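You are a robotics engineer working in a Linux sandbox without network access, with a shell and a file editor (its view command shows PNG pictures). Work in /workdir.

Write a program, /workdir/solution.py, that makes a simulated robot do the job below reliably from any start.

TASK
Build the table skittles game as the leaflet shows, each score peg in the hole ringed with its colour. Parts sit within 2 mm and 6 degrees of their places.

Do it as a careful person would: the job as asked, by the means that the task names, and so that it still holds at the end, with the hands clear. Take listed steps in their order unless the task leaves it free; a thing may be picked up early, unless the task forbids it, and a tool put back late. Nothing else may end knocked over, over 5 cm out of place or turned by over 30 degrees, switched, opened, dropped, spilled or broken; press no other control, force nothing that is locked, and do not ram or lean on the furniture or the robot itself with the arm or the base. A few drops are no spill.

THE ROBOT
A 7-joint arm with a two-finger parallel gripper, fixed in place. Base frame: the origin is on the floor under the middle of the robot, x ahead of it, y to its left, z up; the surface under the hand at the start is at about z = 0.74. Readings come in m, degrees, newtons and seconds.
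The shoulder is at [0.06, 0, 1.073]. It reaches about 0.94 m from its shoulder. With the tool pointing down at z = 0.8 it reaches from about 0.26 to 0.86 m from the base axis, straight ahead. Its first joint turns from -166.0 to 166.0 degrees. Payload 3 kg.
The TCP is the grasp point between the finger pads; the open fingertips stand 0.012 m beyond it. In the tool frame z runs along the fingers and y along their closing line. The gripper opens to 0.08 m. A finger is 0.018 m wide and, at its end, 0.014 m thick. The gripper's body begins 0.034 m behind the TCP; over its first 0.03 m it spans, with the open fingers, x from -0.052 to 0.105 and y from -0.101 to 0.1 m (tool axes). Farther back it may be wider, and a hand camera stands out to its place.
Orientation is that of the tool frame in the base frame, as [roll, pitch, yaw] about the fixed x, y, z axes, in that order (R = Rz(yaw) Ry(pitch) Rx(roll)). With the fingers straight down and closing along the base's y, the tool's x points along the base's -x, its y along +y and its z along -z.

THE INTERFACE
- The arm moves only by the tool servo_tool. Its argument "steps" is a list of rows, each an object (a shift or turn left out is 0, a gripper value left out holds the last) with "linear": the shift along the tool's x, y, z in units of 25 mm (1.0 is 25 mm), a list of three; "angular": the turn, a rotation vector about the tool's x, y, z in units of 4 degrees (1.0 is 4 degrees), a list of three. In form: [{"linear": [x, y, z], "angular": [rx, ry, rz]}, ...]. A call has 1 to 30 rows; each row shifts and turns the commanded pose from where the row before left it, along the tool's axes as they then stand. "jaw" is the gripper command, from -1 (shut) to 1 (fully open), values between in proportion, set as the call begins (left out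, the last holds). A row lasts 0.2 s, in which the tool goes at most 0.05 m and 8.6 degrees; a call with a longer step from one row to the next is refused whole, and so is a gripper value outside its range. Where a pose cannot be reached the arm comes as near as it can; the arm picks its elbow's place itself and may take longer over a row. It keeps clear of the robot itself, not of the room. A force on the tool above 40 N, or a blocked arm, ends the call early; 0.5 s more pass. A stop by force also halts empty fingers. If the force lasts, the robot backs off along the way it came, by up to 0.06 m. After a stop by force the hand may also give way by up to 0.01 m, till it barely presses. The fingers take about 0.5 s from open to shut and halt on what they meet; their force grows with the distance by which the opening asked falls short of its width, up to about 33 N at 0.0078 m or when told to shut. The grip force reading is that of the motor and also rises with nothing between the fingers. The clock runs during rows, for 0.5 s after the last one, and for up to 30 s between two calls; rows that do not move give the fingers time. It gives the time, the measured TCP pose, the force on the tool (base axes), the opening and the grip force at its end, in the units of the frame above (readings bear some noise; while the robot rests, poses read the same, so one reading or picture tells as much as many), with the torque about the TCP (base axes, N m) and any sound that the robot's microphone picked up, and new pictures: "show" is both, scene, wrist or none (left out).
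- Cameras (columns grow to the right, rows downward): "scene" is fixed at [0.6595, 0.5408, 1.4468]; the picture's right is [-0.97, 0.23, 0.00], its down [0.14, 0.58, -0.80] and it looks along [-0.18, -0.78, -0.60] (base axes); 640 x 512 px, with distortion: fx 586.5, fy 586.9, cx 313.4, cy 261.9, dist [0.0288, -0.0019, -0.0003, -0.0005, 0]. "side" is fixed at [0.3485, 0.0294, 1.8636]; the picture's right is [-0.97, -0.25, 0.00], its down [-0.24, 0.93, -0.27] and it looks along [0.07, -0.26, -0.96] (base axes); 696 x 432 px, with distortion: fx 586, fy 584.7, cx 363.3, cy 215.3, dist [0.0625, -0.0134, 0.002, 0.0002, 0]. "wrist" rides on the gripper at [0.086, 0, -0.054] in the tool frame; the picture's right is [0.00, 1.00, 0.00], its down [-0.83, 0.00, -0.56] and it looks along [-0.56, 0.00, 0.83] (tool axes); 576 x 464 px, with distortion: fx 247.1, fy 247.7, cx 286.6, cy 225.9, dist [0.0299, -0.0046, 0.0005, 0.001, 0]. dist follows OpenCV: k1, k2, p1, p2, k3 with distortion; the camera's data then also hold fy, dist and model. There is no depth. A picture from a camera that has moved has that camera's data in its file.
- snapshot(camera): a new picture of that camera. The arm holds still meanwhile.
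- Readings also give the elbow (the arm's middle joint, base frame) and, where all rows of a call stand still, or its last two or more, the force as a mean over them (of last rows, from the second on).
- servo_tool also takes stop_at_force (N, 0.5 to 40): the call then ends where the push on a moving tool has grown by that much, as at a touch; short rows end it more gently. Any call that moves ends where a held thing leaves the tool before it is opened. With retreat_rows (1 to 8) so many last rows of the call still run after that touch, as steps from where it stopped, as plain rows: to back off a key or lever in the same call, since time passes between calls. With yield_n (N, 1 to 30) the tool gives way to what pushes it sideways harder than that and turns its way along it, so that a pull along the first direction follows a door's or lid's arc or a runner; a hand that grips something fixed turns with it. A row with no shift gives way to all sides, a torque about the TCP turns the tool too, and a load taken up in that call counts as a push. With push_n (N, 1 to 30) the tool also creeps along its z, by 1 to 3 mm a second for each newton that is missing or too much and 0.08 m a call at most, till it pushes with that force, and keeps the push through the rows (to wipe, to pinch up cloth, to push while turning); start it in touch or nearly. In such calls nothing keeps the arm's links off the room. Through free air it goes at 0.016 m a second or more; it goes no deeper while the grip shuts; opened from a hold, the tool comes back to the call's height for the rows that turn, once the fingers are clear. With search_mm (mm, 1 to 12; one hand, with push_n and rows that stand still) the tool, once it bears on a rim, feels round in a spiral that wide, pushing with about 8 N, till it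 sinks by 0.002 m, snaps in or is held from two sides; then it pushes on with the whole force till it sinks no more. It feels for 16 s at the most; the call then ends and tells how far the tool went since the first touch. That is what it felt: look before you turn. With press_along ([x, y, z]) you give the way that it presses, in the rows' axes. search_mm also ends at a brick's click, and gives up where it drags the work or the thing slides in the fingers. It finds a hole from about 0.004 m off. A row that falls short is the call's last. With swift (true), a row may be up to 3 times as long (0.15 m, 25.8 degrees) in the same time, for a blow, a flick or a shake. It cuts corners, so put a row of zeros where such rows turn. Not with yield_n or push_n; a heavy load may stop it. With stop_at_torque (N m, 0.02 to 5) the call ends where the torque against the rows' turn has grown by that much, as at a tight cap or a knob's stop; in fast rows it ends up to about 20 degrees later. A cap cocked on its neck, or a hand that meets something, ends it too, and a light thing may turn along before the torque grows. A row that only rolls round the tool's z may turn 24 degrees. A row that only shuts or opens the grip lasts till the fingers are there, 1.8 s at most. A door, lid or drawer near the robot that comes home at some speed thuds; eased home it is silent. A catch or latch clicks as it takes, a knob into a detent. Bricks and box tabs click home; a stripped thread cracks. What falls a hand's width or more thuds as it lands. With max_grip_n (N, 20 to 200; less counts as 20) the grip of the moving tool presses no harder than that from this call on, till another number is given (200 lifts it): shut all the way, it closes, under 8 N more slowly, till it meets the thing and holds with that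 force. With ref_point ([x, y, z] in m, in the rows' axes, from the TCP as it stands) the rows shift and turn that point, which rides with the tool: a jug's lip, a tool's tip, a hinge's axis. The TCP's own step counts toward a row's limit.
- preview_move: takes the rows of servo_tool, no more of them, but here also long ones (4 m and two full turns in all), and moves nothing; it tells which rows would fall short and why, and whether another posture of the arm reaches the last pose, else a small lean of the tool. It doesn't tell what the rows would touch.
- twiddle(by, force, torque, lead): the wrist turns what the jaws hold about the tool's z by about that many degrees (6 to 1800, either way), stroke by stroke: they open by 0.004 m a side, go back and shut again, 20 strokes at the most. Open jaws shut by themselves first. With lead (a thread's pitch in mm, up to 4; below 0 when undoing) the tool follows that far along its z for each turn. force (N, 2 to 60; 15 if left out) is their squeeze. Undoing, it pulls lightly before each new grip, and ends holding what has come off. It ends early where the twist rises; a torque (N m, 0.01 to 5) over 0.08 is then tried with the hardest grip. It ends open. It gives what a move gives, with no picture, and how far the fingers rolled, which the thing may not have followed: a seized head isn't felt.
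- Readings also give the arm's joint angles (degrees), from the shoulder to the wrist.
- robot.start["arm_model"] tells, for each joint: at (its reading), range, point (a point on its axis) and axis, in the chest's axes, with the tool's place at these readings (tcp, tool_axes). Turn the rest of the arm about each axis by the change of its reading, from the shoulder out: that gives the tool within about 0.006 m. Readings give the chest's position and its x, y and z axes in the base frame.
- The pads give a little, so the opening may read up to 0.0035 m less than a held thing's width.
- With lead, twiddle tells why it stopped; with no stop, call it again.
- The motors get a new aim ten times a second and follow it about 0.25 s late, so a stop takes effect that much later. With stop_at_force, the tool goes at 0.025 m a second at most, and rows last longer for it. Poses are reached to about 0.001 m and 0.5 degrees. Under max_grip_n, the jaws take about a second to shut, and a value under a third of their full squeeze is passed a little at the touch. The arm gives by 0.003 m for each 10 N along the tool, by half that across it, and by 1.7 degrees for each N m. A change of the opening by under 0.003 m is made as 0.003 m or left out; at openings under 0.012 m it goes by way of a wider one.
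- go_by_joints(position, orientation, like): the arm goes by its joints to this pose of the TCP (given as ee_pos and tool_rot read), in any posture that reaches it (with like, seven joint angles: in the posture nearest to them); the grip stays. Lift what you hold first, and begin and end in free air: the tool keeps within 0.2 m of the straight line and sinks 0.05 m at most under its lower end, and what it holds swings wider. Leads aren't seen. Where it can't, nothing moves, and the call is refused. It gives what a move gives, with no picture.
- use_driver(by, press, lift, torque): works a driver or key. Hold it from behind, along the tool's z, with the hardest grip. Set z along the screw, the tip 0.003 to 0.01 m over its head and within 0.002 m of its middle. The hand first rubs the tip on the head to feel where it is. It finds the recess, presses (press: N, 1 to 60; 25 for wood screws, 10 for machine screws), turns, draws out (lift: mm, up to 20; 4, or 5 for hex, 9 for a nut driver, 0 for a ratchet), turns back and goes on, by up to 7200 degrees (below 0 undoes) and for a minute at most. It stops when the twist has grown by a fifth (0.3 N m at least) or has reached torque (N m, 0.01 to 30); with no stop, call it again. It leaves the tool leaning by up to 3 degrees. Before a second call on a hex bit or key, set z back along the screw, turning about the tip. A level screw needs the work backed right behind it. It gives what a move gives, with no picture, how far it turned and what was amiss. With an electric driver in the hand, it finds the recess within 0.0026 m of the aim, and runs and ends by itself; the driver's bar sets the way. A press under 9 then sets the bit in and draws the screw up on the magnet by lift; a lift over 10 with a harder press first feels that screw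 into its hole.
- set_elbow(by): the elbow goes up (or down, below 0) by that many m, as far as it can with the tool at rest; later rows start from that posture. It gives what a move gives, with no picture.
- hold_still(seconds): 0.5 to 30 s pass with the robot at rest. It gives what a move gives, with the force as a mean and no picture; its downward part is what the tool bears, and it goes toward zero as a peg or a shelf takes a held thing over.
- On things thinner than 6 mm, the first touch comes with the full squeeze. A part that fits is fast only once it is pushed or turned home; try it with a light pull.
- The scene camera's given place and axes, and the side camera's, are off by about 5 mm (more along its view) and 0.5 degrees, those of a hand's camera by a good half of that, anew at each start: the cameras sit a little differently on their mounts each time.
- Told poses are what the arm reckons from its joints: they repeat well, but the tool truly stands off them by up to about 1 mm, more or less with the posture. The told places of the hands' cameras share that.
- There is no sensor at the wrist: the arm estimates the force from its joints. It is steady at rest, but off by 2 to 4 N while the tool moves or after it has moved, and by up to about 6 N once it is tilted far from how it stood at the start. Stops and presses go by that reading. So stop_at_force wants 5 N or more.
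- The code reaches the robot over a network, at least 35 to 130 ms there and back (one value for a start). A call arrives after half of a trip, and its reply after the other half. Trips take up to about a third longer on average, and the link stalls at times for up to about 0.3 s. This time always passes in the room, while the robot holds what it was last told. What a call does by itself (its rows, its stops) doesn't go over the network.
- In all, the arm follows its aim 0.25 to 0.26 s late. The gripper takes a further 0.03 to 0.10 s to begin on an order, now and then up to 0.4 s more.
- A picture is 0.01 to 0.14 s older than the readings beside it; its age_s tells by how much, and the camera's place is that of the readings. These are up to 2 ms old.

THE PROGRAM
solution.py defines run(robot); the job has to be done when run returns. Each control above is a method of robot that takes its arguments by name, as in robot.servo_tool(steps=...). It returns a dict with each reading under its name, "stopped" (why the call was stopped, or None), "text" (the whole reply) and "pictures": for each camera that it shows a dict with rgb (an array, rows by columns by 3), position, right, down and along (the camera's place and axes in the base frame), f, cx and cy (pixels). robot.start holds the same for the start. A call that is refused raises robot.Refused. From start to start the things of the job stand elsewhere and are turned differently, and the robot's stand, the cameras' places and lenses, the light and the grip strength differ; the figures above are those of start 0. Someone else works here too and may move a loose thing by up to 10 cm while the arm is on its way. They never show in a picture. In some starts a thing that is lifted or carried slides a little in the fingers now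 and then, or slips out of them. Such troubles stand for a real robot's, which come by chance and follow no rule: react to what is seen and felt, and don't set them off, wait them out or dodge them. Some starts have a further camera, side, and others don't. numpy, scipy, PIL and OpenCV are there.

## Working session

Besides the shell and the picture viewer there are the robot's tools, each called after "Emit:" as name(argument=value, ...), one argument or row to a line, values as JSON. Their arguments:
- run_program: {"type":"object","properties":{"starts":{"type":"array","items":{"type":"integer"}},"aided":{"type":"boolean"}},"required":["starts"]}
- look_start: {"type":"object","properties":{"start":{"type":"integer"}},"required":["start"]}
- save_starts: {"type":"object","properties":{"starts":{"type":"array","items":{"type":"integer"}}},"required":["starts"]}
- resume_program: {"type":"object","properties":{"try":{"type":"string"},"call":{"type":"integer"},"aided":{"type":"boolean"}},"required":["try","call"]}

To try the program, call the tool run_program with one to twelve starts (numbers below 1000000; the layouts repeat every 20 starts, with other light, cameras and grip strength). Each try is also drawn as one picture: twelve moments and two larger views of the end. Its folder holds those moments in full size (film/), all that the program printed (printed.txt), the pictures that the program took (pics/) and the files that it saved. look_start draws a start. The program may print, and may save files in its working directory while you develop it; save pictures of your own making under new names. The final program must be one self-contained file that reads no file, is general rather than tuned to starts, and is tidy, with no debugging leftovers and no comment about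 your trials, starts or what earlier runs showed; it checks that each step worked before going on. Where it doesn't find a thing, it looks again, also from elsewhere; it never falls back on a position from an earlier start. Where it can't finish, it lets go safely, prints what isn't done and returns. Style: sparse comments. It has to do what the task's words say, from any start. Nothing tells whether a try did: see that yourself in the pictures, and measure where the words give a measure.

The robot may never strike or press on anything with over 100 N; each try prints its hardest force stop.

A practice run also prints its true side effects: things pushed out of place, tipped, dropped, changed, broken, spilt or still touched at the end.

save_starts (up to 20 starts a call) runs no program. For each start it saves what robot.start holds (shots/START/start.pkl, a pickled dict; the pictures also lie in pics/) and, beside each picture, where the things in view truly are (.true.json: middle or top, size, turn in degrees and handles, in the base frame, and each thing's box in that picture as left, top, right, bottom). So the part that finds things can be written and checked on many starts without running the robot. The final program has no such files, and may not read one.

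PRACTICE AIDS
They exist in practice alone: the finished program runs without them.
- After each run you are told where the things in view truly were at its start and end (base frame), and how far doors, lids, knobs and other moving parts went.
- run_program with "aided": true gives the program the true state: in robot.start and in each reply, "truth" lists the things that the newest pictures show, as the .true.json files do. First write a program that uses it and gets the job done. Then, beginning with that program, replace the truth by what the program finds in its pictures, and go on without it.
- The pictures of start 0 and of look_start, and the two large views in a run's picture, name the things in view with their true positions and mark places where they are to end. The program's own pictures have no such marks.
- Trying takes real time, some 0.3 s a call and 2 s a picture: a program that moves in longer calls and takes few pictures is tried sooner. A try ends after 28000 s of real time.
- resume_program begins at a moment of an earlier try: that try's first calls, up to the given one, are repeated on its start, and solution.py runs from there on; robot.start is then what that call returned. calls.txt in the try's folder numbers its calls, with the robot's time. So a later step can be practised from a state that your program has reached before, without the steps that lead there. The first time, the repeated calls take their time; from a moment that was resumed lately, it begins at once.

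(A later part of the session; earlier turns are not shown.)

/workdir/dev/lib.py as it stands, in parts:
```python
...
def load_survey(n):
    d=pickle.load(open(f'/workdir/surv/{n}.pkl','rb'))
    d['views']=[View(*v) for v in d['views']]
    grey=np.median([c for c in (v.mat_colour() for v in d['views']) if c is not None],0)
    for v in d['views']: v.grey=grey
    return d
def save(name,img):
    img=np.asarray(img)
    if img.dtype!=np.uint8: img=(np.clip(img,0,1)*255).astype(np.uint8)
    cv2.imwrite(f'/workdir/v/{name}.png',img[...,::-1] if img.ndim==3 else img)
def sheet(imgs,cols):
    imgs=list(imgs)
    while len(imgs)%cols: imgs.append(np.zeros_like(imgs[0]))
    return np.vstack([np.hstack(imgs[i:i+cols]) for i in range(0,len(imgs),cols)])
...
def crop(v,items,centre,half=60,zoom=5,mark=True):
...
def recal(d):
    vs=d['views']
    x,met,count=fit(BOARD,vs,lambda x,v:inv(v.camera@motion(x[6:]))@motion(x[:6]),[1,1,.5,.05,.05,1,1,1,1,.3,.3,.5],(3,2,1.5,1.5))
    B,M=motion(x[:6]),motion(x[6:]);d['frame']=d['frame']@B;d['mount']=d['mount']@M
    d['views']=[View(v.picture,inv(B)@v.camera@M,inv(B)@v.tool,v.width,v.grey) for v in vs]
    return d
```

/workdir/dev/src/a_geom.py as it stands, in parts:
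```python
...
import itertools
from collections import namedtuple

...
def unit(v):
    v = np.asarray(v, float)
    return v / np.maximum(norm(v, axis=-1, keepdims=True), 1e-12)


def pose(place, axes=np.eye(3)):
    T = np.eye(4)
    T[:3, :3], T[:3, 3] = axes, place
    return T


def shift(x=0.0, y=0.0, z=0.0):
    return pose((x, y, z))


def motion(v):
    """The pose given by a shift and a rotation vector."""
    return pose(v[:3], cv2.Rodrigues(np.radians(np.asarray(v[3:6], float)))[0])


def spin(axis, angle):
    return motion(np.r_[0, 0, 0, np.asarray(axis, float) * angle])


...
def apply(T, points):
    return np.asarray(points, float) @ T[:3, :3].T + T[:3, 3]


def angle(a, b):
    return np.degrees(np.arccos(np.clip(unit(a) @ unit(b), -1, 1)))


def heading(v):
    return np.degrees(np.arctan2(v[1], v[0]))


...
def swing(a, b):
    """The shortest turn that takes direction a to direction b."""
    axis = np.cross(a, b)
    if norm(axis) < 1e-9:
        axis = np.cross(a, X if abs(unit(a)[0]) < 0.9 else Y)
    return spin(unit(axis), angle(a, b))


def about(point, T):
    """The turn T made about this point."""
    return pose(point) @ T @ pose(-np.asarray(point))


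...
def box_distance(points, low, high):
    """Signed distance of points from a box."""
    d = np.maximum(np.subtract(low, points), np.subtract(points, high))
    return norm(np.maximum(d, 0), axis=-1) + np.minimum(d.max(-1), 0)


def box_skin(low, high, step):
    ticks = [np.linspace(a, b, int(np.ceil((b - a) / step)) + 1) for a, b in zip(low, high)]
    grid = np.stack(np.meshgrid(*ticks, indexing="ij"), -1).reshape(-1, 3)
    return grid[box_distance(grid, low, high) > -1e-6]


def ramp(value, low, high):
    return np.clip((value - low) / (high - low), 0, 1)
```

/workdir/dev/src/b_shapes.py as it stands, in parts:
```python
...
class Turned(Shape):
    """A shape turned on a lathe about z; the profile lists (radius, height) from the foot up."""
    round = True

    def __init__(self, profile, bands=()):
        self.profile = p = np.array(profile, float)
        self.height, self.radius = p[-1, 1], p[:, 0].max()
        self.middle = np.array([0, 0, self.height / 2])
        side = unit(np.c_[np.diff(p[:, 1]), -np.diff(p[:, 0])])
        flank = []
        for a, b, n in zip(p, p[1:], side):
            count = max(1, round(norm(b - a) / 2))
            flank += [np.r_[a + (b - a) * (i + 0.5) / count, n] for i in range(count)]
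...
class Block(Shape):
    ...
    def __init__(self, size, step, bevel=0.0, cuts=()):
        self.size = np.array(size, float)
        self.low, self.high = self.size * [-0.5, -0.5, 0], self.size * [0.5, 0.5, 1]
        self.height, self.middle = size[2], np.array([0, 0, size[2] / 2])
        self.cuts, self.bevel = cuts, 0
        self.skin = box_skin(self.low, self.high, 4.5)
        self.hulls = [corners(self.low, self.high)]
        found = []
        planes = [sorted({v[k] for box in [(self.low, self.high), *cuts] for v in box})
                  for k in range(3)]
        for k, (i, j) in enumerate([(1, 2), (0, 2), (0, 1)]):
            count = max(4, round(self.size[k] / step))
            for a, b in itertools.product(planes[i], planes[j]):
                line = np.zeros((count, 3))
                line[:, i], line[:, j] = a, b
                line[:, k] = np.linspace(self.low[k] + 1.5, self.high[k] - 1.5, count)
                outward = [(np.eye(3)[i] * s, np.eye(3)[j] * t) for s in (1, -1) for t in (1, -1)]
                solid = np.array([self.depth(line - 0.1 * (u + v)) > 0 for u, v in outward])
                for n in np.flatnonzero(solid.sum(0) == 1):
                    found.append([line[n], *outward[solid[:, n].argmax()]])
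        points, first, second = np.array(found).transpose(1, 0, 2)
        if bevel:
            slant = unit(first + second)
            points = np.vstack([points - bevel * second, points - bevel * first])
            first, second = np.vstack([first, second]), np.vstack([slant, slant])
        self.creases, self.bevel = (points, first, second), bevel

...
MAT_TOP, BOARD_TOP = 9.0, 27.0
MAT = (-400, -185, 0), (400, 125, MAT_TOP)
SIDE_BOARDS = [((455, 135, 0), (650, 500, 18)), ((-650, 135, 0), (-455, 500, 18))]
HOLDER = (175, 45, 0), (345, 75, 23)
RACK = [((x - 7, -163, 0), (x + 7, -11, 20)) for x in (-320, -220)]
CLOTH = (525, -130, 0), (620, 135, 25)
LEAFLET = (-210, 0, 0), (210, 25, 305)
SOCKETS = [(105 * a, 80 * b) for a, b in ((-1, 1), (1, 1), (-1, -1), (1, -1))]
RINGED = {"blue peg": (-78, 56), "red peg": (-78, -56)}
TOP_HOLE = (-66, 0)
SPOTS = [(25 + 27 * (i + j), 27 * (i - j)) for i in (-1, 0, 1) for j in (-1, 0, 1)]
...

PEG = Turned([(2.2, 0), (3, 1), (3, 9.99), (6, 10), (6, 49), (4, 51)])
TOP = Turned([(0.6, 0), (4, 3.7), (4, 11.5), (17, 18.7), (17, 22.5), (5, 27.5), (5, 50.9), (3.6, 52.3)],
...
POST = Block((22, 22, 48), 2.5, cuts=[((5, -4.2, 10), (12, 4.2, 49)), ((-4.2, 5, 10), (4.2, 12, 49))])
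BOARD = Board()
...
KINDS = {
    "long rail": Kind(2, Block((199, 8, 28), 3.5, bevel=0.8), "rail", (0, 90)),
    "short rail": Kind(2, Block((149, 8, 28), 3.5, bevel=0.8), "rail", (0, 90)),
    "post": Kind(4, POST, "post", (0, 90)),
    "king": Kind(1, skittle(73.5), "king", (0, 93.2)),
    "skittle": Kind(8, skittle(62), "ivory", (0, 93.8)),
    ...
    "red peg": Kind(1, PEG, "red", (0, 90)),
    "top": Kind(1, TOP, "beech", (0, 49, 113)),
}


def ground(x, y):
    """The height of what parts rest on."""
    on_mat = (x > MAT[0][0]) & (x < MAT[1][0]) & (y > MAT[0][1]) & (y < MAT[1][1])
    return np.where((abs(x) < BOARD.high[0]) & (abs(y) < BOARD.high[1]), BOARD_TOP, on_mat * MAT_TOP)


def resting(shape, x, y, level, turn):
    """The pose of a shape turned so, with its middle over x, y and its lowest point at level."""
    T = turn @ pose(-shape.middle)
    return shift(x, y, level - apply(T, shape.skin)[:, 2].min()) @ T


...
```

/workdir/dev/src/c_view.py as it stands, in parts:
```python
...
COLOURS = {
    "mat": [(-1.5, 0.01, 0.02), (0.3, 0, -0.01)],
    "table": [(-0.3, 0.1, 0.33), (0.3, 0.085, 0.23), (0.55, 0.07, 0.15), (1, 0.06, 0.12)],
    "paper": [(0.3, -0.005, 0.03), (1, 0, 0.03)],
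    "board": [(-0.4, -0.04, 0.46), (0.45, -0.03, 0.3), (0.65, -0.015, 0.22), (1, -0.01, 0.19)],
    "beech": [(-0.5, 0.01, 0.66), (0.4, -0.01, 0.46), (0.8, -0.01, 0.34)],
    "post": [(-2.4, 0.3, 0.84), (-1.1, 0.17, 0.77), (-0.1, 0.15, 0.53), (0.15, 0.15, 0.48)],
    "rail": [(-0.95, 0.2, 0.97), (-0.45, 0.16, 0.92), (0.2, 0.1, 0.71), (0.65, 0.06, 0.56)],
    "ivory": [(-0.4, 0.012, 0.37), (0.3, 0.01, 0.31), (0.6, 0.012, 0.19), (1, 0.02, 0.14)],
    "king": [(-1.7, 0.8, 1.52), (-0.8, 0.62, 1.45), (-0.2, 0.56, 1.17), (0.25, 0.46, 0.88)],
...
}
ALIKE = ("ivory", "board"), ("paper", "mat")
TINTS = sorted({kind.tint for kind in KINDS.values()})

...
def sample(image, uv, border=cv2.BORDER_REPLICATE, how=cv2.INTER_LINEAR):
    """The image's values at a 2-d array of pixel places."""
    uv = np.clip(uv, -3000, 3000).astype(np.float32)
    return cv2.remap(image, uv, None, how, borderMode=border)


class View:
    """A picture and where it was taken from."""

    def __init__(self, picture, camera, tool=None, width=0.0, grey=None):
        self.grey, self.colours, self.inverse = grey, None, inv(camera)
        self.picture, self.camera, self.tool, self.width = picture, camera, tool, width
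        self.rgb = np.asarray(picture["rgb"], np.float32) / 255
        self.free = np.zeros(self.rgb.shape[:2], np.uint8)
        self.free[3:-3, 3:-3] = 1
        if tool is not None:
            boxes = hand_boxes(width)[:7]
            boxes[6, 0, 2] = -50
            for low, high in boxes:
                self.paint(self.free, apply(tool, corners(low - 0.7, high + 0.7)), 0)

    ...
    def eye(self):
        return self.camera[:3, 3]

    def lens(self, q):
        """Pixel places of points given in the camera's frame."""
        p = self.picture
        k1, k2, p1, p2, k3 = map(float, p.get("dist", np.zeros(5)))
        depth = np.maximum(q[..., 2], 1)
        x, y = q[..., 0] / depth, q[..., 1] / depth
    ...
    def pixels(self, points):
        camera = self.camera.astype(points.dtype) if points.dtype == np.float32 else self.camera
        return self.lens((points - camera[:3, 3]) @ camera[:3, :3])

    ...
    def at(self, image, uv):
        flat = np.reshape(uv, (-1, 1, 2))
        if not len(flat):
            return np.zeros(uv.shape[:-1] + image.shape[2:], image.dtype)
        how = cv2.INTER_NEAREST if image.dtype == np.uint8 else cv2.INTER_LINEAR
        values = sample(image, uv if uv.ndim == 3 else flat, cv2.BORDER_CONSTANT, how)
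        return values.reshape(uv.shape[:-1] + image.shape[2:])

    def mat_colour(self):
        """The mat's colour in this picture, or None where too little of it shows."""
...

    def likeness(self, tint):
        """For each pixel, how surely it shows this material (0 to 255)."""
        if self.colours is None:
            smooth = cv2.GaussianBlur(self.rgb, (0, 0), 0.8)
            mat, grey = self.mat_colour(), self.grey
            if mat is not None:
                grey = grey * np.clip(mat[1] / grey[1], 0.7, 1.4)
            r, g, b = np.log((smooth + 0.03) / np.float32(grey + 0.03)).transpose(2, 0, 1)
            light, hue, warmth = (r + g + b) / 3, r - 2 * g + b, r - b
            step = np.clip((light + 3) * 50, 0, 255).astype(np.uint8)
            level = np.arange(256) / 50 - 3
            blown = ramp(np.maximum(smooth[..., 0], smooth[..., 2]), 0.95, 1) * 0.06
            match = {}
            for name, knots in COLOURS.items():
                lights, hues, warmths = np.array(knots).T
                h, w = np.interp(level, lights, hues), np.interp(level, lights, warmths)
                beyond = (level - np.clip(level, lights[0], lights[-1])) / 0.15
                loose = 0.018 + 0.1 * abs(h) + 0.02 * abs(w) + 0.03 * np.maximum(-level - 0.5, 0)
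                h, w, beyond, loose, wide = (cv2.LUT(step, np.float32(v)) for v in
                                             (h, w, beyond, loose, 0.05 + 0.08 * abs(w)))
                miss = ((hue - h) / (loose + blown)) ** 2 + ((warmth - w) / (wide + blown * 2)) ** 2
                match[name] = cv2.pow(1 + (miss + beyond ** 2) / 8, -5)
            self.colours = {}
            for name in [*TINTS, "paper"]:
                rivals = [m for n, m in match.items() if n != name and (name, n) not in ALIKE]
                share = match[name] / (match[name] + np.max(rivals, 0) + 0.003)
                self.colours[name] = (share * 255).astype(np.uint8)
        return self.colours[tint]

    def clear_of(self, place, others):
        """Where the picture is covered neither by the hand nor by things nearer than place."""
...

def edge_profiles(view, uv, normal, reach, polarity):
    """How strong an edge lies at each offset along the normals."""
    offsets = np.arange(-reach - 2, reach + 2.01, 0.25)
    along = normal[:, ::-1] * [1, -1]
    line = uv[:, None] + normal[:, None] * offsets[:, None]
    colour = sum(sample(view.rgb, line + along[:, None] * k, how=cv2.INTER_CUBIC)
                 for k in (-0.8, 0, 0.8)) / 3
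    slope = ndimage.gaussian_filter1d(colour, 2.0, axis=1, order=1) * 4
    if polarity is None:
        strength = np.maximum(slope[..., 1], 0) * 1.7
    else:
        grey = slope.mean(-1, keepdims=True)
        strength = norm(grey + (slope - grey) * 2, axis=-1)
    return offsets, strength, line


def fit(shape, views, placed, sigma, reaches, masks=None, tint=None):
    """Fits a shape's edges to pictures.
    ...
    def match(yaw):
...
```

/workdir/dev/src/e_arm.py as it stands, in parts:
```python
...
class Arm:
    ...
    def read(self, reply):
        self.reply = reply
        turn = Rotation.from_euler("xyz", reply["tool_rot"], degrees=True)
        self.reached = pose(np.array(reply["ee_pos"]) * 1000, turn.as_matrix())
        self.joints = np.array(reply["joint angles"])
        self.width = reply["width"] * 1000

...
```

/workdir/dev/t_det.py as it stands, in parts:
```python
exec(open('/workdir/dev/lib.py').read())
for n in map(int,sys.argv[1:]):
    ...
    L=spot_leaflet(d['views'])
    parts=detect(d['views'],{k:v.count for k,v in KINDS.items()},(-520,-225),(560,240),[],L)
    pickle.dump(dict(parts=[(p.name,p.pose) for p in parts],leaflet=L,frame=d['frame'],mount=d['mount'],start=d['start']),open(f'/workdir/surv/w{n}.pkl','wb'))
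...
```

View /workdir/v/a.png

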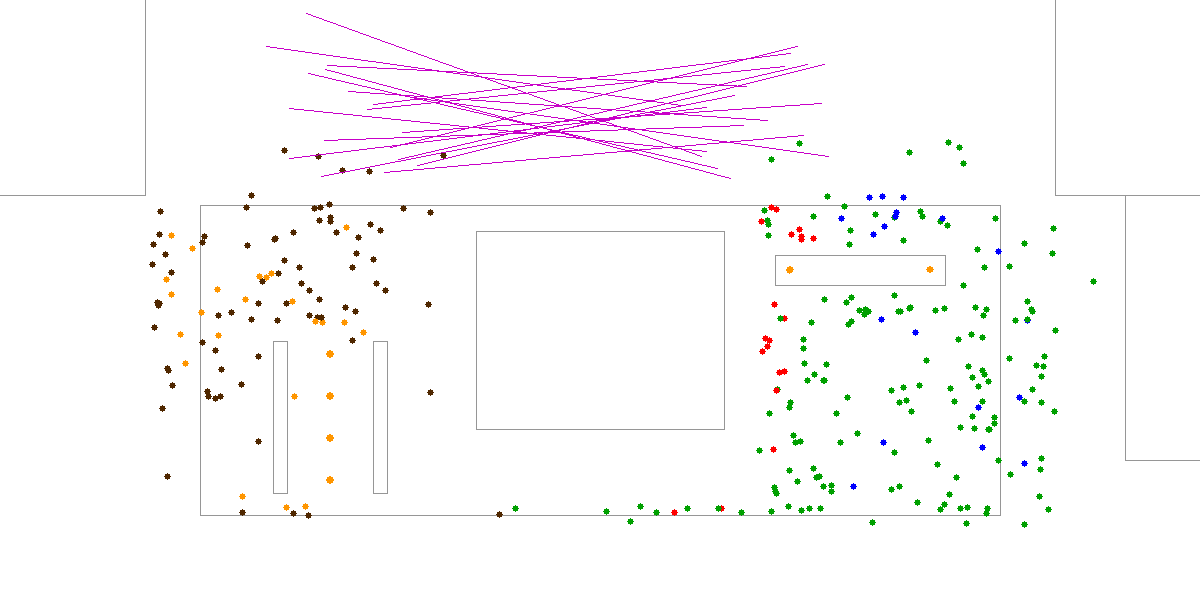

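View /workdir/v/b.png

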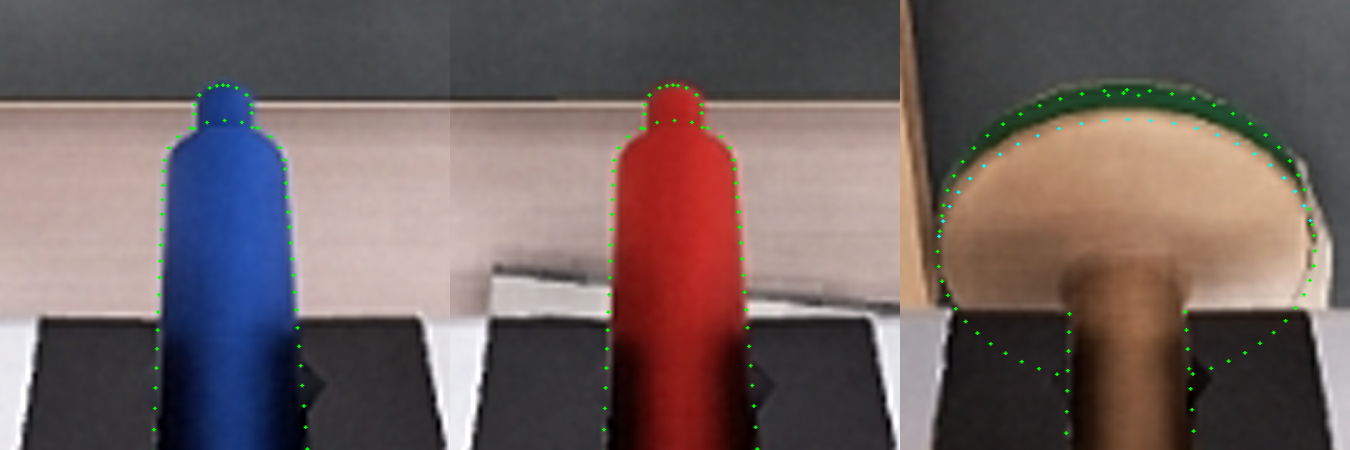

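```bash
cd /workdir; python3 - <<'E'
p='dev/src/a_geom.py';s=open(p).read()
s=s.replace("from collections import namedtuple","from collections import Counter, namedtuple")
s=s.replace('''def ramp(''','''def box_edges(low, high, step):
    skin = box_skin(low, high, step)
    return skin[(np.isclose(skin, low) | np.isclose(skin, high)).sum(1) > 1]


def ramp(''')
open(p,'w').write(s)

p='dev/src/b_shapes.py';s=open(p).read()
s=s.replace('''    """A shape turned on a lathe about z; the profile lists (radius, height) from the foot up."""
    round = True
''','''    """A shape turned on a lathe about z; the profile lists (radius, height) from the foot up."""
    round = True
    symmetries = [spin(Z, t) for t in range(0, 360, 15)]
''')
s=s.replace('''        self.cuts, self.bevel = cuts, 0
''','''        self.cuts, self.bevel = cuts, 0
        self.symmetries = [np.eye(4)] + [about(self.middle, spin(a, 180)) for a in (X, Y, Z) if not cuts]
''')
s=s.replace("(3, 9.99), (6, 10), (6, 49)","(3, 9.99), (5, 10), (6, 11), (6, 49)")
s=s.replace('''MAT = (-400, -185, 0), (400, 125, MAT_TOP)
''','''TABLE = (-560, -225, -30), (600, 260, 0)
MAT = (-400, -185, 0), (400, 125, MAT_TOP)
''')
s=s.replace('''LEAFLET = (-210, 0, 0), (210, 25, 305)
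''','''LEAFLET = (-210, 0, 0), (210, 25, 305)
LEAFLET_LEAN = spin(X, -29)
''')
a=s.index("def ground(");b=s.index("def resting(")
s=s[:a]+'''# Where each part belongs on the board and how deep it goes in, in the order of the leaflet.
Seat = namedtuple("Seat", "name pose depth")
SEATS = [
    *(Seat("post", shift(*s, 17) @ spin(Z, t), 10) for s, t in zip(SOCKETS, (-90, 180, 0, 90))),
    *(Seat("long rail", shift(0, y, BOARD_TOP), 38) for y in (80, -80)),
    *(Seat("short rail", shift(x, 0, BOARD_TOP) @ spin(Z, 90), 38) for x in (-105, 105)),
    Seat("king", shift(*SPOTS[4], 24), 3),
    *(Seat("skittle", shift(*s, 24), 3) for s in sorted(SPOTS[:4] + SPOTS[5:], key=lambda s: -s[1])),
    *(Seat(name, shift(*hole, 17), 10) for name, hole in RINGED.items()),
    Seat("top", shift(*TOP_HOLE, 16), 11),
]


def over(points, low, high):
    return ((points[..., :2] > low[:2]) & (points[..., :2] < high[:2])).all(-1)


def ground(points, board):
    """The height of what things rest on at these places."""
    on_board = over(apply(inv(board), points), BOARD.low, BOARD.high)
    return np.where(on_board, BOARD_TOP, over(points, *MAT) * MAT_TOP)


'''+s[b:]
s=s.replace('''"beech", (0, 49, 113)),
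}


''','''"beech", (0, 49, 113)),
}

''')
open(p,'w').write(s)

p='dev/src/c_view.py';s=open(p).read()
s=s.replace('''"table": [(-0.3, 0.1, 0.33), (0.3, 0.085, 0.23), (0.55, 0.07, 0.15), (1, 0.06, 0.12)],
    "paper": [(0.3, -0.005, 0.03), (1, 0, 0.03)],''','''"table": [(-0.3, 0.1, 0.33), (0.3, 0.08, 0.22), (0.55, 0.062, 0.14), (1, 0.052, 0.11)],
    "paper": [(0.3, 0.01, 0.07), (1, 0.01, 0.06)],''')
s=s.replace('''(0.4, -0.01, 0.46), (0.8, -0.01, 0.34)]''','''(0.4, -0.01, 0.46), (0.8, -0.01, 0.32)]''')
s=s.replace('''(0.6, 0.012, 0.19), (1, 0.02, 0.14)]''','''(0.6, 0.01, 0.2), (1, 0.015, 0.15)]''')
s=s.replace('''ALIKE = ("ivory", "board"), ("paper", "mat")
''','''ALIKE = {("ivory", "board"): 0.1, ("ivory", "paper"): 0.3, ("beech", "board"): 0.5, ("paper", "mat"): 0}
''')
s=s.replace('''    def __init__(self, picture, camera, tool=None, width=0.0, grey=None):
        self.grey, self.colours, self.inverse = grey, None, inv(camera)
''','''    def __init__(self, picture, camera, tool=None, width=0.0, lighting=None):
        self.lighting, self.colours, self.inverse = lighting, None, inv(camera)
''')
s=s.replace('''        return self.camera[:3, 3]

    def lens''','''        return self.camera[:3, 3]

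    def corrected(self, frame, mount, lighting):
        """The same picture after corrections to the bench frame and the camera's mount."""
        return View(self.picture, inv(frame) @ self.camera @ mount, inv(frame) @ self.tool, self.width, lighting)

    def lens''')
a=s.index("    def likeness(");b=s.index("            step = np.clip((light")
s=s[:a]+'''    def tones(self, grey):
        """Light, hue and warmth of each pixel as against the mat's usual colour."""
        mat = self.mat_colour()
        if mat is not None:
            grey = grey * np.clip(mat[1] / grey[1], 0.7, 1.4)
        r, g, b = cv2.split(np.log((cv2.GaussianBlur(self.rgb, (0, 0), 0.8) + 0.03) / np.float32(grey + 0.03)))
        return (r + g + b) / 3, r - 2 * g + b, r - b

    def likeness(self, tint):
        """For each pixel, how surely it shows this material (0 to 255)."""
        if self.colours is None:
            grey, cast = self.lighting
            light, hue, warmth = self.tones(grey)
            hue, warmth = (v - float(c) * ramp(light, -0.4, 0.4) for v, c in zip((hue, warmth), cast))
'''+s[b:]
s=s.replace("ramp(np.maximum(smooth[..., 0], smooth[..., 2]), 0.95, 1)","ramp(np.maximum(self.rgb[..., 0], self.rgb[..., 2]), 0.95, 1)")
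s=s.replace("rivals = [m for n, m in match.items() if n != name and (name, n) not in ALIKE]","rivals = [m * ALIKE.get((name, n), 1) for n, m in match.items() if n != name]")
s=s.replace('''def edge_profiles(''','''def read_lighting(views, board):
    """The mat's colour, and the cast in hue and warmth that the light gives to the board."""
    grey = np.median([c for c in map(View.mat_colour, views) if c is not None], 0)
    face = apply(board, BOARD.skin[BOARD.skin[:, 2] == BOARD_TOP] * [0.9, 0.9, 1])
    light, hue, warmth = np.vstack([
        view.at(np.dstack(view.tones(grey)), view.pixels(face))[view.at(view.free, view.pixels(face)) > 0]
        for view in views]).T
    lights, hues, warmths = np.array(COLOURS["board"]).T
    return grey, np.median([hue - np.interp(light, lights, hues), warmth - np.interp(light, lights, warmths)], 1)


def edge_profiles(''')
open(p,'w').write(s)
E
cat > dev/src/d_parts.py <<'E'

# ---------------------------------------------------------------- finding the parts

class Part:
    def __init__(self, name, T):
        self.name, self.pose = name, T
        _, self.shape, self.tint, self.rests = KINDS[name]
        self.quality = 0.0
        self.seat = None  # its index in SEATS, once it is there
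        self.looks = []  # close pictures of it where it now is
        self.failed = []  # tool poses from which it could not be taken

    @property
    def middle(self):
        return apply(self.pose, self.shape.middle)

    @property
    def skin(self):
        return apply(self.pose, self.shape.skin)

    @property
    def tilt(self):
        """How far it is tipped from standing as it does in the game."""
        return min(angle((self.pose @ S)[:3, 2], Z) for S in self.shape.symmetries[:4])

    def apart(self, T):
        """How far its surface would move on going to the pose T."""
        points = self.shape.middle * [[0], [2]] if self.shape.round else self.shape.hulls[0]
        return min(norm(apply(T @ S, points) - apply(self.pose, points), axis=1).max()
                   for S in self.shape.symmetries[:4])

    def overlaps(self, other):
        core = (self.shape.skin - self.shape.middle) * 0.8 + self.shape.middle
        inside = other.shape.depth(apply(inv(other.pose) @ self.pose, core)) > 0
        return inside.mean() > 0.1 or norm(self.middle - other.middle) < 8

    def masks(self, views, others):
        return [v.clear_of(self.middle, [(p.shape, p.pose) for p in others if p is not self])
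                for v in views]

    def cover(self, view, mask):
        """How much of the part's place shows its colour, and how much of that place is in view."""
        core = self.shape.skin[::3]
        core = core - unit((core - self.shape.middle) * [1, 1, 0.5]) * 2
        uv = view.pixels(apply(self.pose, core))
        seen = view.at(mask, uv) > 0
        return view.at(view.likeness(self.tint), uv)[seen].sum() / 255 / max(seen.sum(), 1), seen.mean()

    def best_views(self, views, count):
        """Near views that show the part from differing sides."""
        views = [v for v in views if (v.at(v.free, v.pixels(self.skin[::7])) > 0).mean() > 0.6]
        worth = np.array([1 / norm(v.eye - self.middle) for v in views])
        rays = np.array([unit(v.eye - self.middle) for v in views])
        chosen = []
        for _ in range(min(count, len(views))):
            k = worth.argmax()
            chosen.append(views[k])
            worth *= 0.5 + 0.5 * ramp(norm(rays - rays[k], axis=1), 0, 0.6)
            worth[k] = 0
        return chosen

    def refit(self, views, sigma, reaches, others=(), axes=None):
        """Fits the pose to the views; sigma is the prior spread along and about the axes."""
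        T, masks = self.pose, self.masks(views, others)
        axes = pose(self.middle) if axes is None else axes
        free, back = np.flatnonzero(sigma), inv(axes) @ T

        def moved(x):
            return axes @ motion(np.bincount(free, x, 6)) @ back

        x, met, count = fit(self.shape, views, lambda x, v: v.inverse @ moved(x),
                            np.array(sigma)[free], reaches, masks, self.tint)
        self.pose = moved(x)
        cover = np.array([self.cover(v, m)[0] for v, m in zip(views, masks)])
        self.quality = (met * cover) @ count / max(count.sum(), 40)
        self.met = met @ count / max(count.sum(), 1)  # DEV
        return self.quality

    def settle(self, slack=2.0):
        """Puts the part exactly into the resting pose that it is near, if there is one."""
        if self.shape.round:
            facing = spin(Z, heading(self.pose[:3, 2]) + 90)
            self.pose = pose(self.pose[:3, 3]) @ facing @ spin(X, self.tilt)
            turn = facing @ spin(X, min(self.rests, key=lambda t: abs(t - self.tilt)))
        else:
            up = max(np.vstack([self.pose[:3, :3].T, -self.pose[:3, :3].T]), key=lambda a: a[2])
            turn = swing(up, Z) @ pose((0, 0, 0), self.pose[:3, :3])
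        T = resting(self.shape, *self.middle[:2], 0, turn)
        lift = self.middle[2] - apply(T, self.shape.middle)[2]
        if self.apart(shift(z=lift) @ T) < slack:
            level = min((0, MAT_TOP, BOARD_TOP), key=lambda z: abs(z - lift))
            self.pose = shift(z=level if abs(level - lift) < slack else lift) @ T

    def find_grooves(self, views, others=()):
        """Turns a post's pose to put its grooves where they show. Returns how sure that is."""
        contrast, weight = np.zeros((2, len(GROOVE_PROBES)))
        for view, mask in zip(views, self.masks(views, others)):
            light = np.log(view.rgb[..., :2].mean(-1) + 0.03)
            for k, (points, normal) in enumerate(GROOVE_PROBES):
                points = apply(self.pose, points)
                facing = unit(view.eye - points[0, 0]) @ self.pose[:3, :3] @ normal
                uv = view.pixels(points)
                if facing > 0.25 and view.at(mask, uv).all():
                    mouth, *beside = np.median(view.at(light, uv), axis=1)
                    w = (facing * 250 / norm(view.eye - self.middle)) ** 2
                    contrast[k] += w * min(abs(mouth - np.array(beside)).min(), 0.5)
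                    weight[k] += w
        sign = (contrast - 0.2 * weight) / np.maximum(weight, 0.6)
        scores = [sign @ [POST.depth(apply(inv(T), points[0, 0] - normal)) < 0
                          for points, normal in GROOVE_PROBES] for T in POST_TURNS]
        self.pose = self.pose @ POST_TURNS[np.argmax(scores)]
        return np.diff(np.sort(scores))[-1]


POST_TURNS = [about(POST.middle, spin(X, flip) @ spin(Z, yaw))
              for flip in (0, 180) for yaw in (0, 90, 180, 270)]


def groove_probes():
    """Places on a post where a groove may open, each with two places beside it and its normal."""
    patches = [([(11, 0, z) for z in (3, 4.5, 6)], X), ([(11, 0, z) for z in (42, 43.5, 45)], X),
               ([(11, 0, z) for z in (18, 24, 30)], X),
               ([(x, 0, 48) for x in (7.5, 8, 8.5)], Z), ([(x, 0, 0) for x in (7.5, 8, 8.5)], -Z)]
    return [(apply(T, np.array(line) + Y * np.array([0, -7.6, 7.6])[:, None, None]), T[:3, :3] @ normal)
            for T in POST_TURNS[:4] for line, normal in patches]


GROOVE_PROBES = groove_probes()


def spot_leaflet(views):
    """The pose of the leaflet's sheet from its lower edge, or None if it is not near the mat."""
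    total, weight = 0, 0
    x, y = np.meshgrid(np.arange(-450, 450, 3.0), np.arange(128, 420, 3.0))
    for view in views:
        uv = view.pixels(np.stack([x, y, np.full_like(x, 3)], -1))
        total = total + view.at(view.likeness("paper") * view.free, uv) / 255
        weight = weight + view.at(view.free, uv)
    paper = np.float32(total / np.maximum(weight, 1))
    grid = np.stack([*np.meshgrid(*[np.arange(-240, 241, 3.0)] * 2), np.zeros((161, 161))], -1)
    best = 0.15, None
    for yaw in range(-30, 31):
        u, v, _ = np.moveaxis(apply(spin(Z, -yaw), grid), -1, 0)
        inside = (abs(u) < LEAFLET[1][0]) & (v > 0) & (v < 15)
        beside = (abs(u) < LEAFLET[1][0] + 25) & (abs(v) < 15) & ~inside
        score = cv2.filter2D(paper, -1, np.float32(inside / inside.sum() - beside / beside.sum()),
                             borderType=cv2.BORDER_CONSTANT)
        k = np.unravel_index(score.argmax(), score.shape)
        if score[k] > best[0]:
            best = score[k], shift(x[k], y[k]) @ spin(Z, yaw) @ LEAFLET_LEAN
    spot_leaflet.score = best[0]  # DEV
    return best[1]


def evidence(views, points):
    """For each material, how well all views agree on it at each height over a grid of points."""
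    total = np.zeros((len(LAYERS), *points.shape[:2], 8), np.float32)
    for view in views:
        planes = [view.likeness(tint) * view.free for tint in TINTS] + [view.free * 255]
        planes = np.dstack(planes[:4]), np.dstack(planes[4:])
        for k, z in enumerate(LAYERS):
            layer = np.float32(points + Z * z)
            uv = view.pixels(layer)
            nearness = 1 / (((layer - np.float32(view.eye)) ** 2).sum(-1, keepdims=True) / 9e4 + 0.5)
            for half, image in enumerate(planes):
                total[k, ..., 4 * half:4 * half + 4] += sample(image, uv, cv2.BORDER_CONSTANT) * nearness
    share = ramp(total[..., :7] / (total[..., 7:] + 10), 0.3, 0.85) * ramp(total[..., 7:], 100, 300)
    return {tint: np.ascontiguousarray(share[..., k]) for k, tint in enumerate(TINTS)}


GRID, LAYER = 3.0, 4.5
LAYERS = np.arange(LAYER / 2, 104, LAYER)


def likely_poses(shape, tilt, points, level, volume):
    """Where a shape resting at this tilt best fills the evidence, with none of it beside."""
    length = np.ptp(shape.skin, axis=0).max()
    half = int(length / 2 / GRID + 4)
    ticks = np.arange(-half, half + 1) * GRID
    grid = np.stack(np.meshgrid(LAYERS[:16], ticks, ticks, indexing="ij")[::-1], -1)
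    areas = []
    for base in np.unique(level):
        layers = volume[int(base / LAYER):]
        filled = np.nonzero((level == base) & (layers.max(0) > 0.3))
        if len(filled[0]):
            areas.append((base, layers, tuple(slice(max(v.min() - half, 0), v.max() + half + 1) for v in filled)))
    best, yaws = np.zeros((2, *level.shape), np.float32)
    span = (360 if tilt else 1) if shape.round else 90 if shape is POST and not tilt else 180
    for yaw in np.arange(0, span, 4 if length > 100 else 15):
        depth = shape.depth(apply(inv(resting(shape, 0, 0, 0, spin(Z, yaw) @ spin(X, tilt))), grid))
        inside = depth > 0.5
        beside = (depth < -3.5) & (depth > -9) & inside.any((1, 2))[:, None, None]
        kernel = np.float32(inside / inside.sum() - beside / beside.sum())
        for base, layers, box in areas:
            score = sum(cv2.filter2D(layer[box], -1, k, borderType=cv2.BORDER_CONSTANT)
                        for layer, k in zip(layers, kernel) if k.any()) * (level[box] == base)
            yaws[box][score > best[box]] = yaw
            best[box] = np.maximum(best[box], score)
    peaks = sorted(zip(*np.nonzero((best == ndimage.maximum_filter(best, 7)) & (best > 0.15))),
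                   key=lambda p: -best[p])
    return [resting(shape, *points[p][:2], level[p], spin(Z, yaws[p]) @ spin(X, tilt)) for p in peaks]


def detect(views, wanted, low, high, bench, known):
    """Finds up to the wanted number of each kind between low and high, apart from those known."""
    x, y = np.meshgrid(np.arange(low[0], high[0], GRID), np.arange(low[1], high[1], GRID))
    points = np.stack([x, y, np.zeros_like(x)], -1)
    volumes, level = evidence(views, points), ground(points, bench.board)
    room = np.all([box_distance(points, *box) > 3 for box in SIDE_BOARDS], axis=0)
    if bench.leaflet is not None:
        room &= box_distance(apply(inv(bench.leaflet), points), (-215, -5, -20), (215, 400, 400)) > 0
    for box in [HOLDER, *RACK]:
        volumes["beech"][:5, box_distance(points, *box) < 2] = 0
    found = list(known)
    for name, count in wanted.items():
        _, shape, tint, rests = KINDS[name]
        choice = []
        for tilt in rests:
            parts = [Part(name, T) for T in likely_poses(shape, tilt, points, level, volumes[tint] * room)]
            choice += [p for p in parts if not any(map(p.overlaps, found))][:count + 3]
        for part in choice:
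            part.refit(part.best_views(views, 5), (5, 5, 2.5, 4, 4, 5), (5, 3, 2), found)
        for part in sorted(choice, key=lambda p: -p.quality):
            if count and part.quality > 0.15 and not any(map(part.overlaps, found)):
                found.append(part)
                count -= 1
        detect.log = getattr(detect, "log", [])[-200:] + choice  # DEV
    for part in found[len(known):]:
        near = part.best_views(views, 7)
        if part.name == "post":
            part.sure = part.find_grooves(near, found)
        part.refit(near, (3, 3, 2, 4, 4, 4), (3, 2, 1.5), found)
        part.settle()
    return found[len(known):]

E
python3 - <<'E'
p='/workdir/dev/lib.py';s=open(p).read()
a=s.index("    grey=np.median");b=s.index("    return d\ndef save")
s=s[:a]+"    L=read_lighting(d['views'],np.eye(4))\n    for v in d['views']: v.lighting=L\n"+s[b:]
s=s.replace("[View(v.picture,inv(B)@v.camera@M,inv(B)@v.tool,v.width,v.grey) for v in vs]","[v.corrected(B,M,v.lighting) for v in vs]")
open(p,'w').write(s)
p='/workdir/dev/t_det.py';s=open(p).read()
s=s.replace("(560,240),[],L)","(560,240),namedtuple('B','board leaflet')(np.eye(4),L),[])")
open(p,'w').write(s)
E
(python3 dev/t_det.py 0 1 2 3 4 5 6 7 8 9 > v/o1 2>&1 &  python3 dev/t_det.py 10 11 12 13 14 15 16 17 18 19 > v/o2 2>&1; wait); cat v/o1 v/o2 | cut -c1-230
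```

```text
0 20 15s leaf 0.63 (21, 203, -8) e 0.7 sure [0.65 0.81 0.89 0.92]  long  0.76/0.00 short 0.80/0.23 post 0.77/0.00 king 0.91/0.00 skitt 0.61/0.19 blue  0.61/0.00 red p 0.70/0.00 top 0.61/0.26 t0
1 20 14s leaf 0.30 (-75, 209, -14) e 4.1 sure [0.82 0.39 0.59 0.12]  long  0.74/0.00 short 0.78/0.08 post 0.36/0.00 king 0.75/0.00 skitt 0.53/0.07 blue  0.41/0.00 red p 0.49/0.00 top 0.57/0.25 t0
     BAD post [-268.38  104.21   33.33] [-1.44  3.8  -3.09] tilt 0.0/0
     BAD short rail [-429.38   35.19   19.36] [ 0.41  0.03 -0.36] tilt 5.6/8
2 20 12s leaf 0.69 (-24, 242, 6) e 1.2 sure [0.59 0.49 0.39 0.74]  long  0.79/0.14 short 0.73/0.20 post 0.62/0.00 king 0.74/0.00 skitt 0.61/0.12 blue  0.40/0.00 red p 0.48/0.00 top 0.55/0.22 t0
3 20 14s leaf 0.50 (-3, 233, 14) e 5.0 sure [0.4  0.5  0.4  0.09]  long  0.69/0.16 short 0.73/0.21 post 0.25/0.00 king 0.85/0.00 skitt 0.56/0.18 blue  0.48/0.00 red p 0.64/0.00 top 0.64/0.29 t0
     BAD post [-442.68   23.33   24.12] [ 1.51  0.9  -0.12] tilt 0.0/0
     BAD post [-197.48  116.38   33.21] [  1.17   4.9  -13.21] tilt 90.0/0
     BAD long rail [-315.06 -178.68   23.04] [ 1.27  0.8  -0.04] tilt 0.0/0
     BAD short rail [-271.41  -66.88   26.1 ] [ 1.46  0.75 -0.07] tilt 0.0/0
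     BAD short rail [-238.28   -3.89   23.14] [ 1.33  1.05 -0.14] tilt 0.0/0
     BAD skittle [371.32 -46.69  40.22] [ 1.6  -0.34 -0.22] tilt 0.0/0
4 20 15s leaf 0.66 (-36, 221, -3) e 1.0 sure [0.13 0.44 0.62 0.45]  long  0.80/0.16 short 0.68/0.24 post 0.66/0.00 king 0.89/0.00 skitt 0.60/0.18 blue  0.54/0.00 red p 0.66/0.00 top 0.60/0.27 t0
5 20 11s leaf 0.64 (-21, 248, 7) e 1.4 sure [0.4  0.82 0.62 0.43]  long  0.76/0.15 short 0.66/0.18 post 0.66/0.00 king 0.85/0.00 skitt 0.65/0.16 blue  0.47/0.00 red p 0.55/0.00 top 0.50/0.22 t49
6 20 12s leaf 0.44 (-72, 248, -20) e 2.3 sure [0.77 0.54 0.77 0.77]  long  0.73/0.00 short 0.60/0.17 post 0.66/0.00 king 0.73/0.00 skitt 0.28/0.09 blue  0.47/0.00 red p 0.51/0.00 top 0.57/0.19 t49
     BAD skittle [ 271.57 -194.05   31.43] [ 0.5   2.13 -0.43] tilt 0.0/0
     BAD skittle [  31.16 -193.99   31.55] [ 0.04  2.29 -0.55] tilt 0.0/0
7 20 11s leaf 0.64 (0, 215, 13) e 1.0 sure [0.46 0.73 0.59 0.74]  long  0.77/0.00 short 0.63/0.15 post 0.59/0.00 king 0.83/0.00 skitt 0.69/0.15 blue  0.48/0.00 red p 0.56/0.00 top 0.59/0.23 t0
8 20 13s leaf 0.56 (-72, 194, 11) e 0.9 sure [0.48 0.62 0.75 0.4 ]  long  0.77/0.16 short 0.79/0.07 post 0.73/0.05 king 0.83/0.00 skitt 0.59/0.08 blue  0.52/0.00 red p 0.61/0.00 top 0.58/0.22 t0
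9 20 13s leaf 0.64 (-102, 197, 7) e 1.3 sure [0.25 0.57 0.27 0.74]  long  0.67/0.17 short 0.69/0.17 post 0.69/0.00 king 0.80/0.00 skitt 0.53/0.27 blue  0.51/0.00 red p 0.62/0.00 top 0.59/0.26 t0
     BAD short rail [-416.11  -33.46    2.45] [1.27 0.09 3.85] tilt 79.4/90
10 20 15s leaf 0.58 (-63, 254, -3) e 1.7 sure [0.22 0.5  0.12 0.46]  long  0.74/0.00 short 0.55/0.18 post 0.56/0.00 king 0.77/0.00 skitt 0.51/0.13 blue  0.38/0.00 red p 0.40/0.00 top 0.56/0.20 t0
     BAD short rail [-331.98   53.85   23.29] [-1.36 -1.06 -0.29] tilt 0.0/0
     BAD king [181.18 -41.93  46.41] [-1.69 -0.21 -0.66] tilt 0.0/0
     BAD skittle [384.07 -71.32  40.47] [-1.66  0.04 -0.47] tilt 0.0/0
11 20 12s leaf 0.56 (-81, 206, -13) e 2.0 sure [0.62 0.37 0.62 0.63]  long  0.73/0.00 short 0.64/0.19 post 0.67/0.00 king 0.66/0.00 skitt 0.52/0.12 blue  0.45/0.00 red p 0.51/0.00 top 0.54/0.20 t0
     BAD long rail [-271.02 -108.87   24.73] [0.85 1.78 1.3 ] tilt 0.0/0
     BAD skittle [ 354.75 -148.07   38.66] [1.35 0.74 1.34] tilt 0.0/0
     BAD skittle [453.07 -82.36  29.61] [1.3  1.   1.39] tilt 0.0/0
12 20 14s leaf 0.67 (-132, 215, -9) e 1.9 sure [0.48 0.5  0.66 0.07]  long  0.74/0.00 short 0.78/0.05 post 0.68/0.00 king 0.84/0.00 skitt 0.64/0.13 blue  0.56/0.00 red p 0.60/0.00 top 0.59/0.30 t0
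     BAD post [-232.54  159.39   11.2 ] [ 1.64 -0.9  -0.2 ] tilt 90.0/90
     BAD skittle [452.71 102.88   8.9 ] [ 0.87 -1.46  0.38] tilt 93.8/94
13 20 13s leaf 0.67 (-69, 194, 2) e 1.4 sure [0.62 0.72 0.49 0.63]  long  0.79/0.23 short 0.74/0.21 post 0.47/0.00 king 0.76/0.00 skitt 0.55/0.13 blue  0.45/0.00 red p 0.49/0.00 top 0.61/0.25 t0
14 20 13s leaf 0.62 (18, 212, 14) e 1.2 sure [0.64 0.53 0.58 0.13]  long  0.78/0.12 short 0.74/0.19 post 0.71/0.00 king 0.77/0.00 skitt 0.69/0.12 blue  0.54/0.00 red p 0.59/0.00 top 0.61/0.22 t0
15 20 13s leaf 0.64 (15, 212, 4) e 4.8 sure [0.   0.66 0.74 0.12]  long  0.80/0.00 short 0.78/0.00 post 0.70/0.14 king 0.87/0.00 skitt 0.27/0.25 blue  0.53/0.00 red p 0.59/0.00 top 0.64/0.28 t0
     BAD long rail [-270.15 -149.91   25.61] [-0.76  1.43  0.45] tilt 8.1/0
     BAD skittle [ 365.85 -193.93   30.72] [-2.6   4.    0.28] tilt 0.0/0
16 20 14s leaf 0.65 (-102, 200, -6) e 12.0 sure [0.43 0.57 0.45 0.19]  long  0.75/0.15 short 0.74/0.20 post 0.37/0.00 king 0.91/0.00 skitt 0.54/0.18 blue  0.63/0.13 red p 0.72/0.00 top 0.54/0.26 t0
     BAD post [-352.6   123.33   33.29] [  3.63  11.48 -13.29] tilt 90.0/0
     BAD short rail [-419.21   -3.95   10.13] [-0.22 -0.77  0.21] tilt 81.6/97
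17 20 12s leaf 0.62 (-12, 173, 5) e 1.0 sure [0.3  0.02 0.84 0.53]  long  0.71/0.13 short 0.66/0.17 post 0.71/0.00 king 0.89/0.00 skitt 0.63/0.11 blue  0.60/0.00 red p 0.67/0.00 top 0.25/0.25 t0
18 20 11s leaf 0.65 (-99, 245, -20) e 0.9 sure [0.19 0.4  0.72 0.67]  long  0.80/0.16 short 0.73/0.23 post 0.79/0.00 king 0.88/0.00 skitt 0.72/0.08 blue  0.58/0.00 red p 0.63/0.00 top 0.62/0.22 t0
19 20 12s leaf 0.51 (-126, 254, -8) e 0.9 sure [1.04 0.52 0.21 0.03]  long  0.78/0.00 short 0.75/0.20 post 0.72/0.00 king 0.90/0.00 skitt 0.72/0.14 blue  0.54/0.00 red p 0.58/0.00 top 0.60/0.25 t0
```

```bash
cd /workdir; cat > dev/t_case.py <<'E'
exec(open('/workdir/dev/lib.py').read())
ims=[]
for a in sys.argv[1:]:
    n,x,y=map(int,a.split(':'));d=recal(load_survey(n));w=pickle.load(open(f'/workdir/surv/w{n}.pkl','rb'))
    c=np.array([x,y,25.]);p=min([Part(*p) for p in w['parts']],key=lambda p:norm(p.middle-c))
    q=Part('post',shift(x,y,9));vs=q.best_views(d['views'],5)
    row=[crop(v,[(p.shape,p.pose)],c,35,4) for v in vs];ims+=row+[row[0]*0]*(5-len(row))
save('a',sheet(ims,5))
E
python3 dev/t_case.py 1:-268:104 3:-197:116 16:-352:123 17:300:100 15:366:-194
```

```text
(no output)
```

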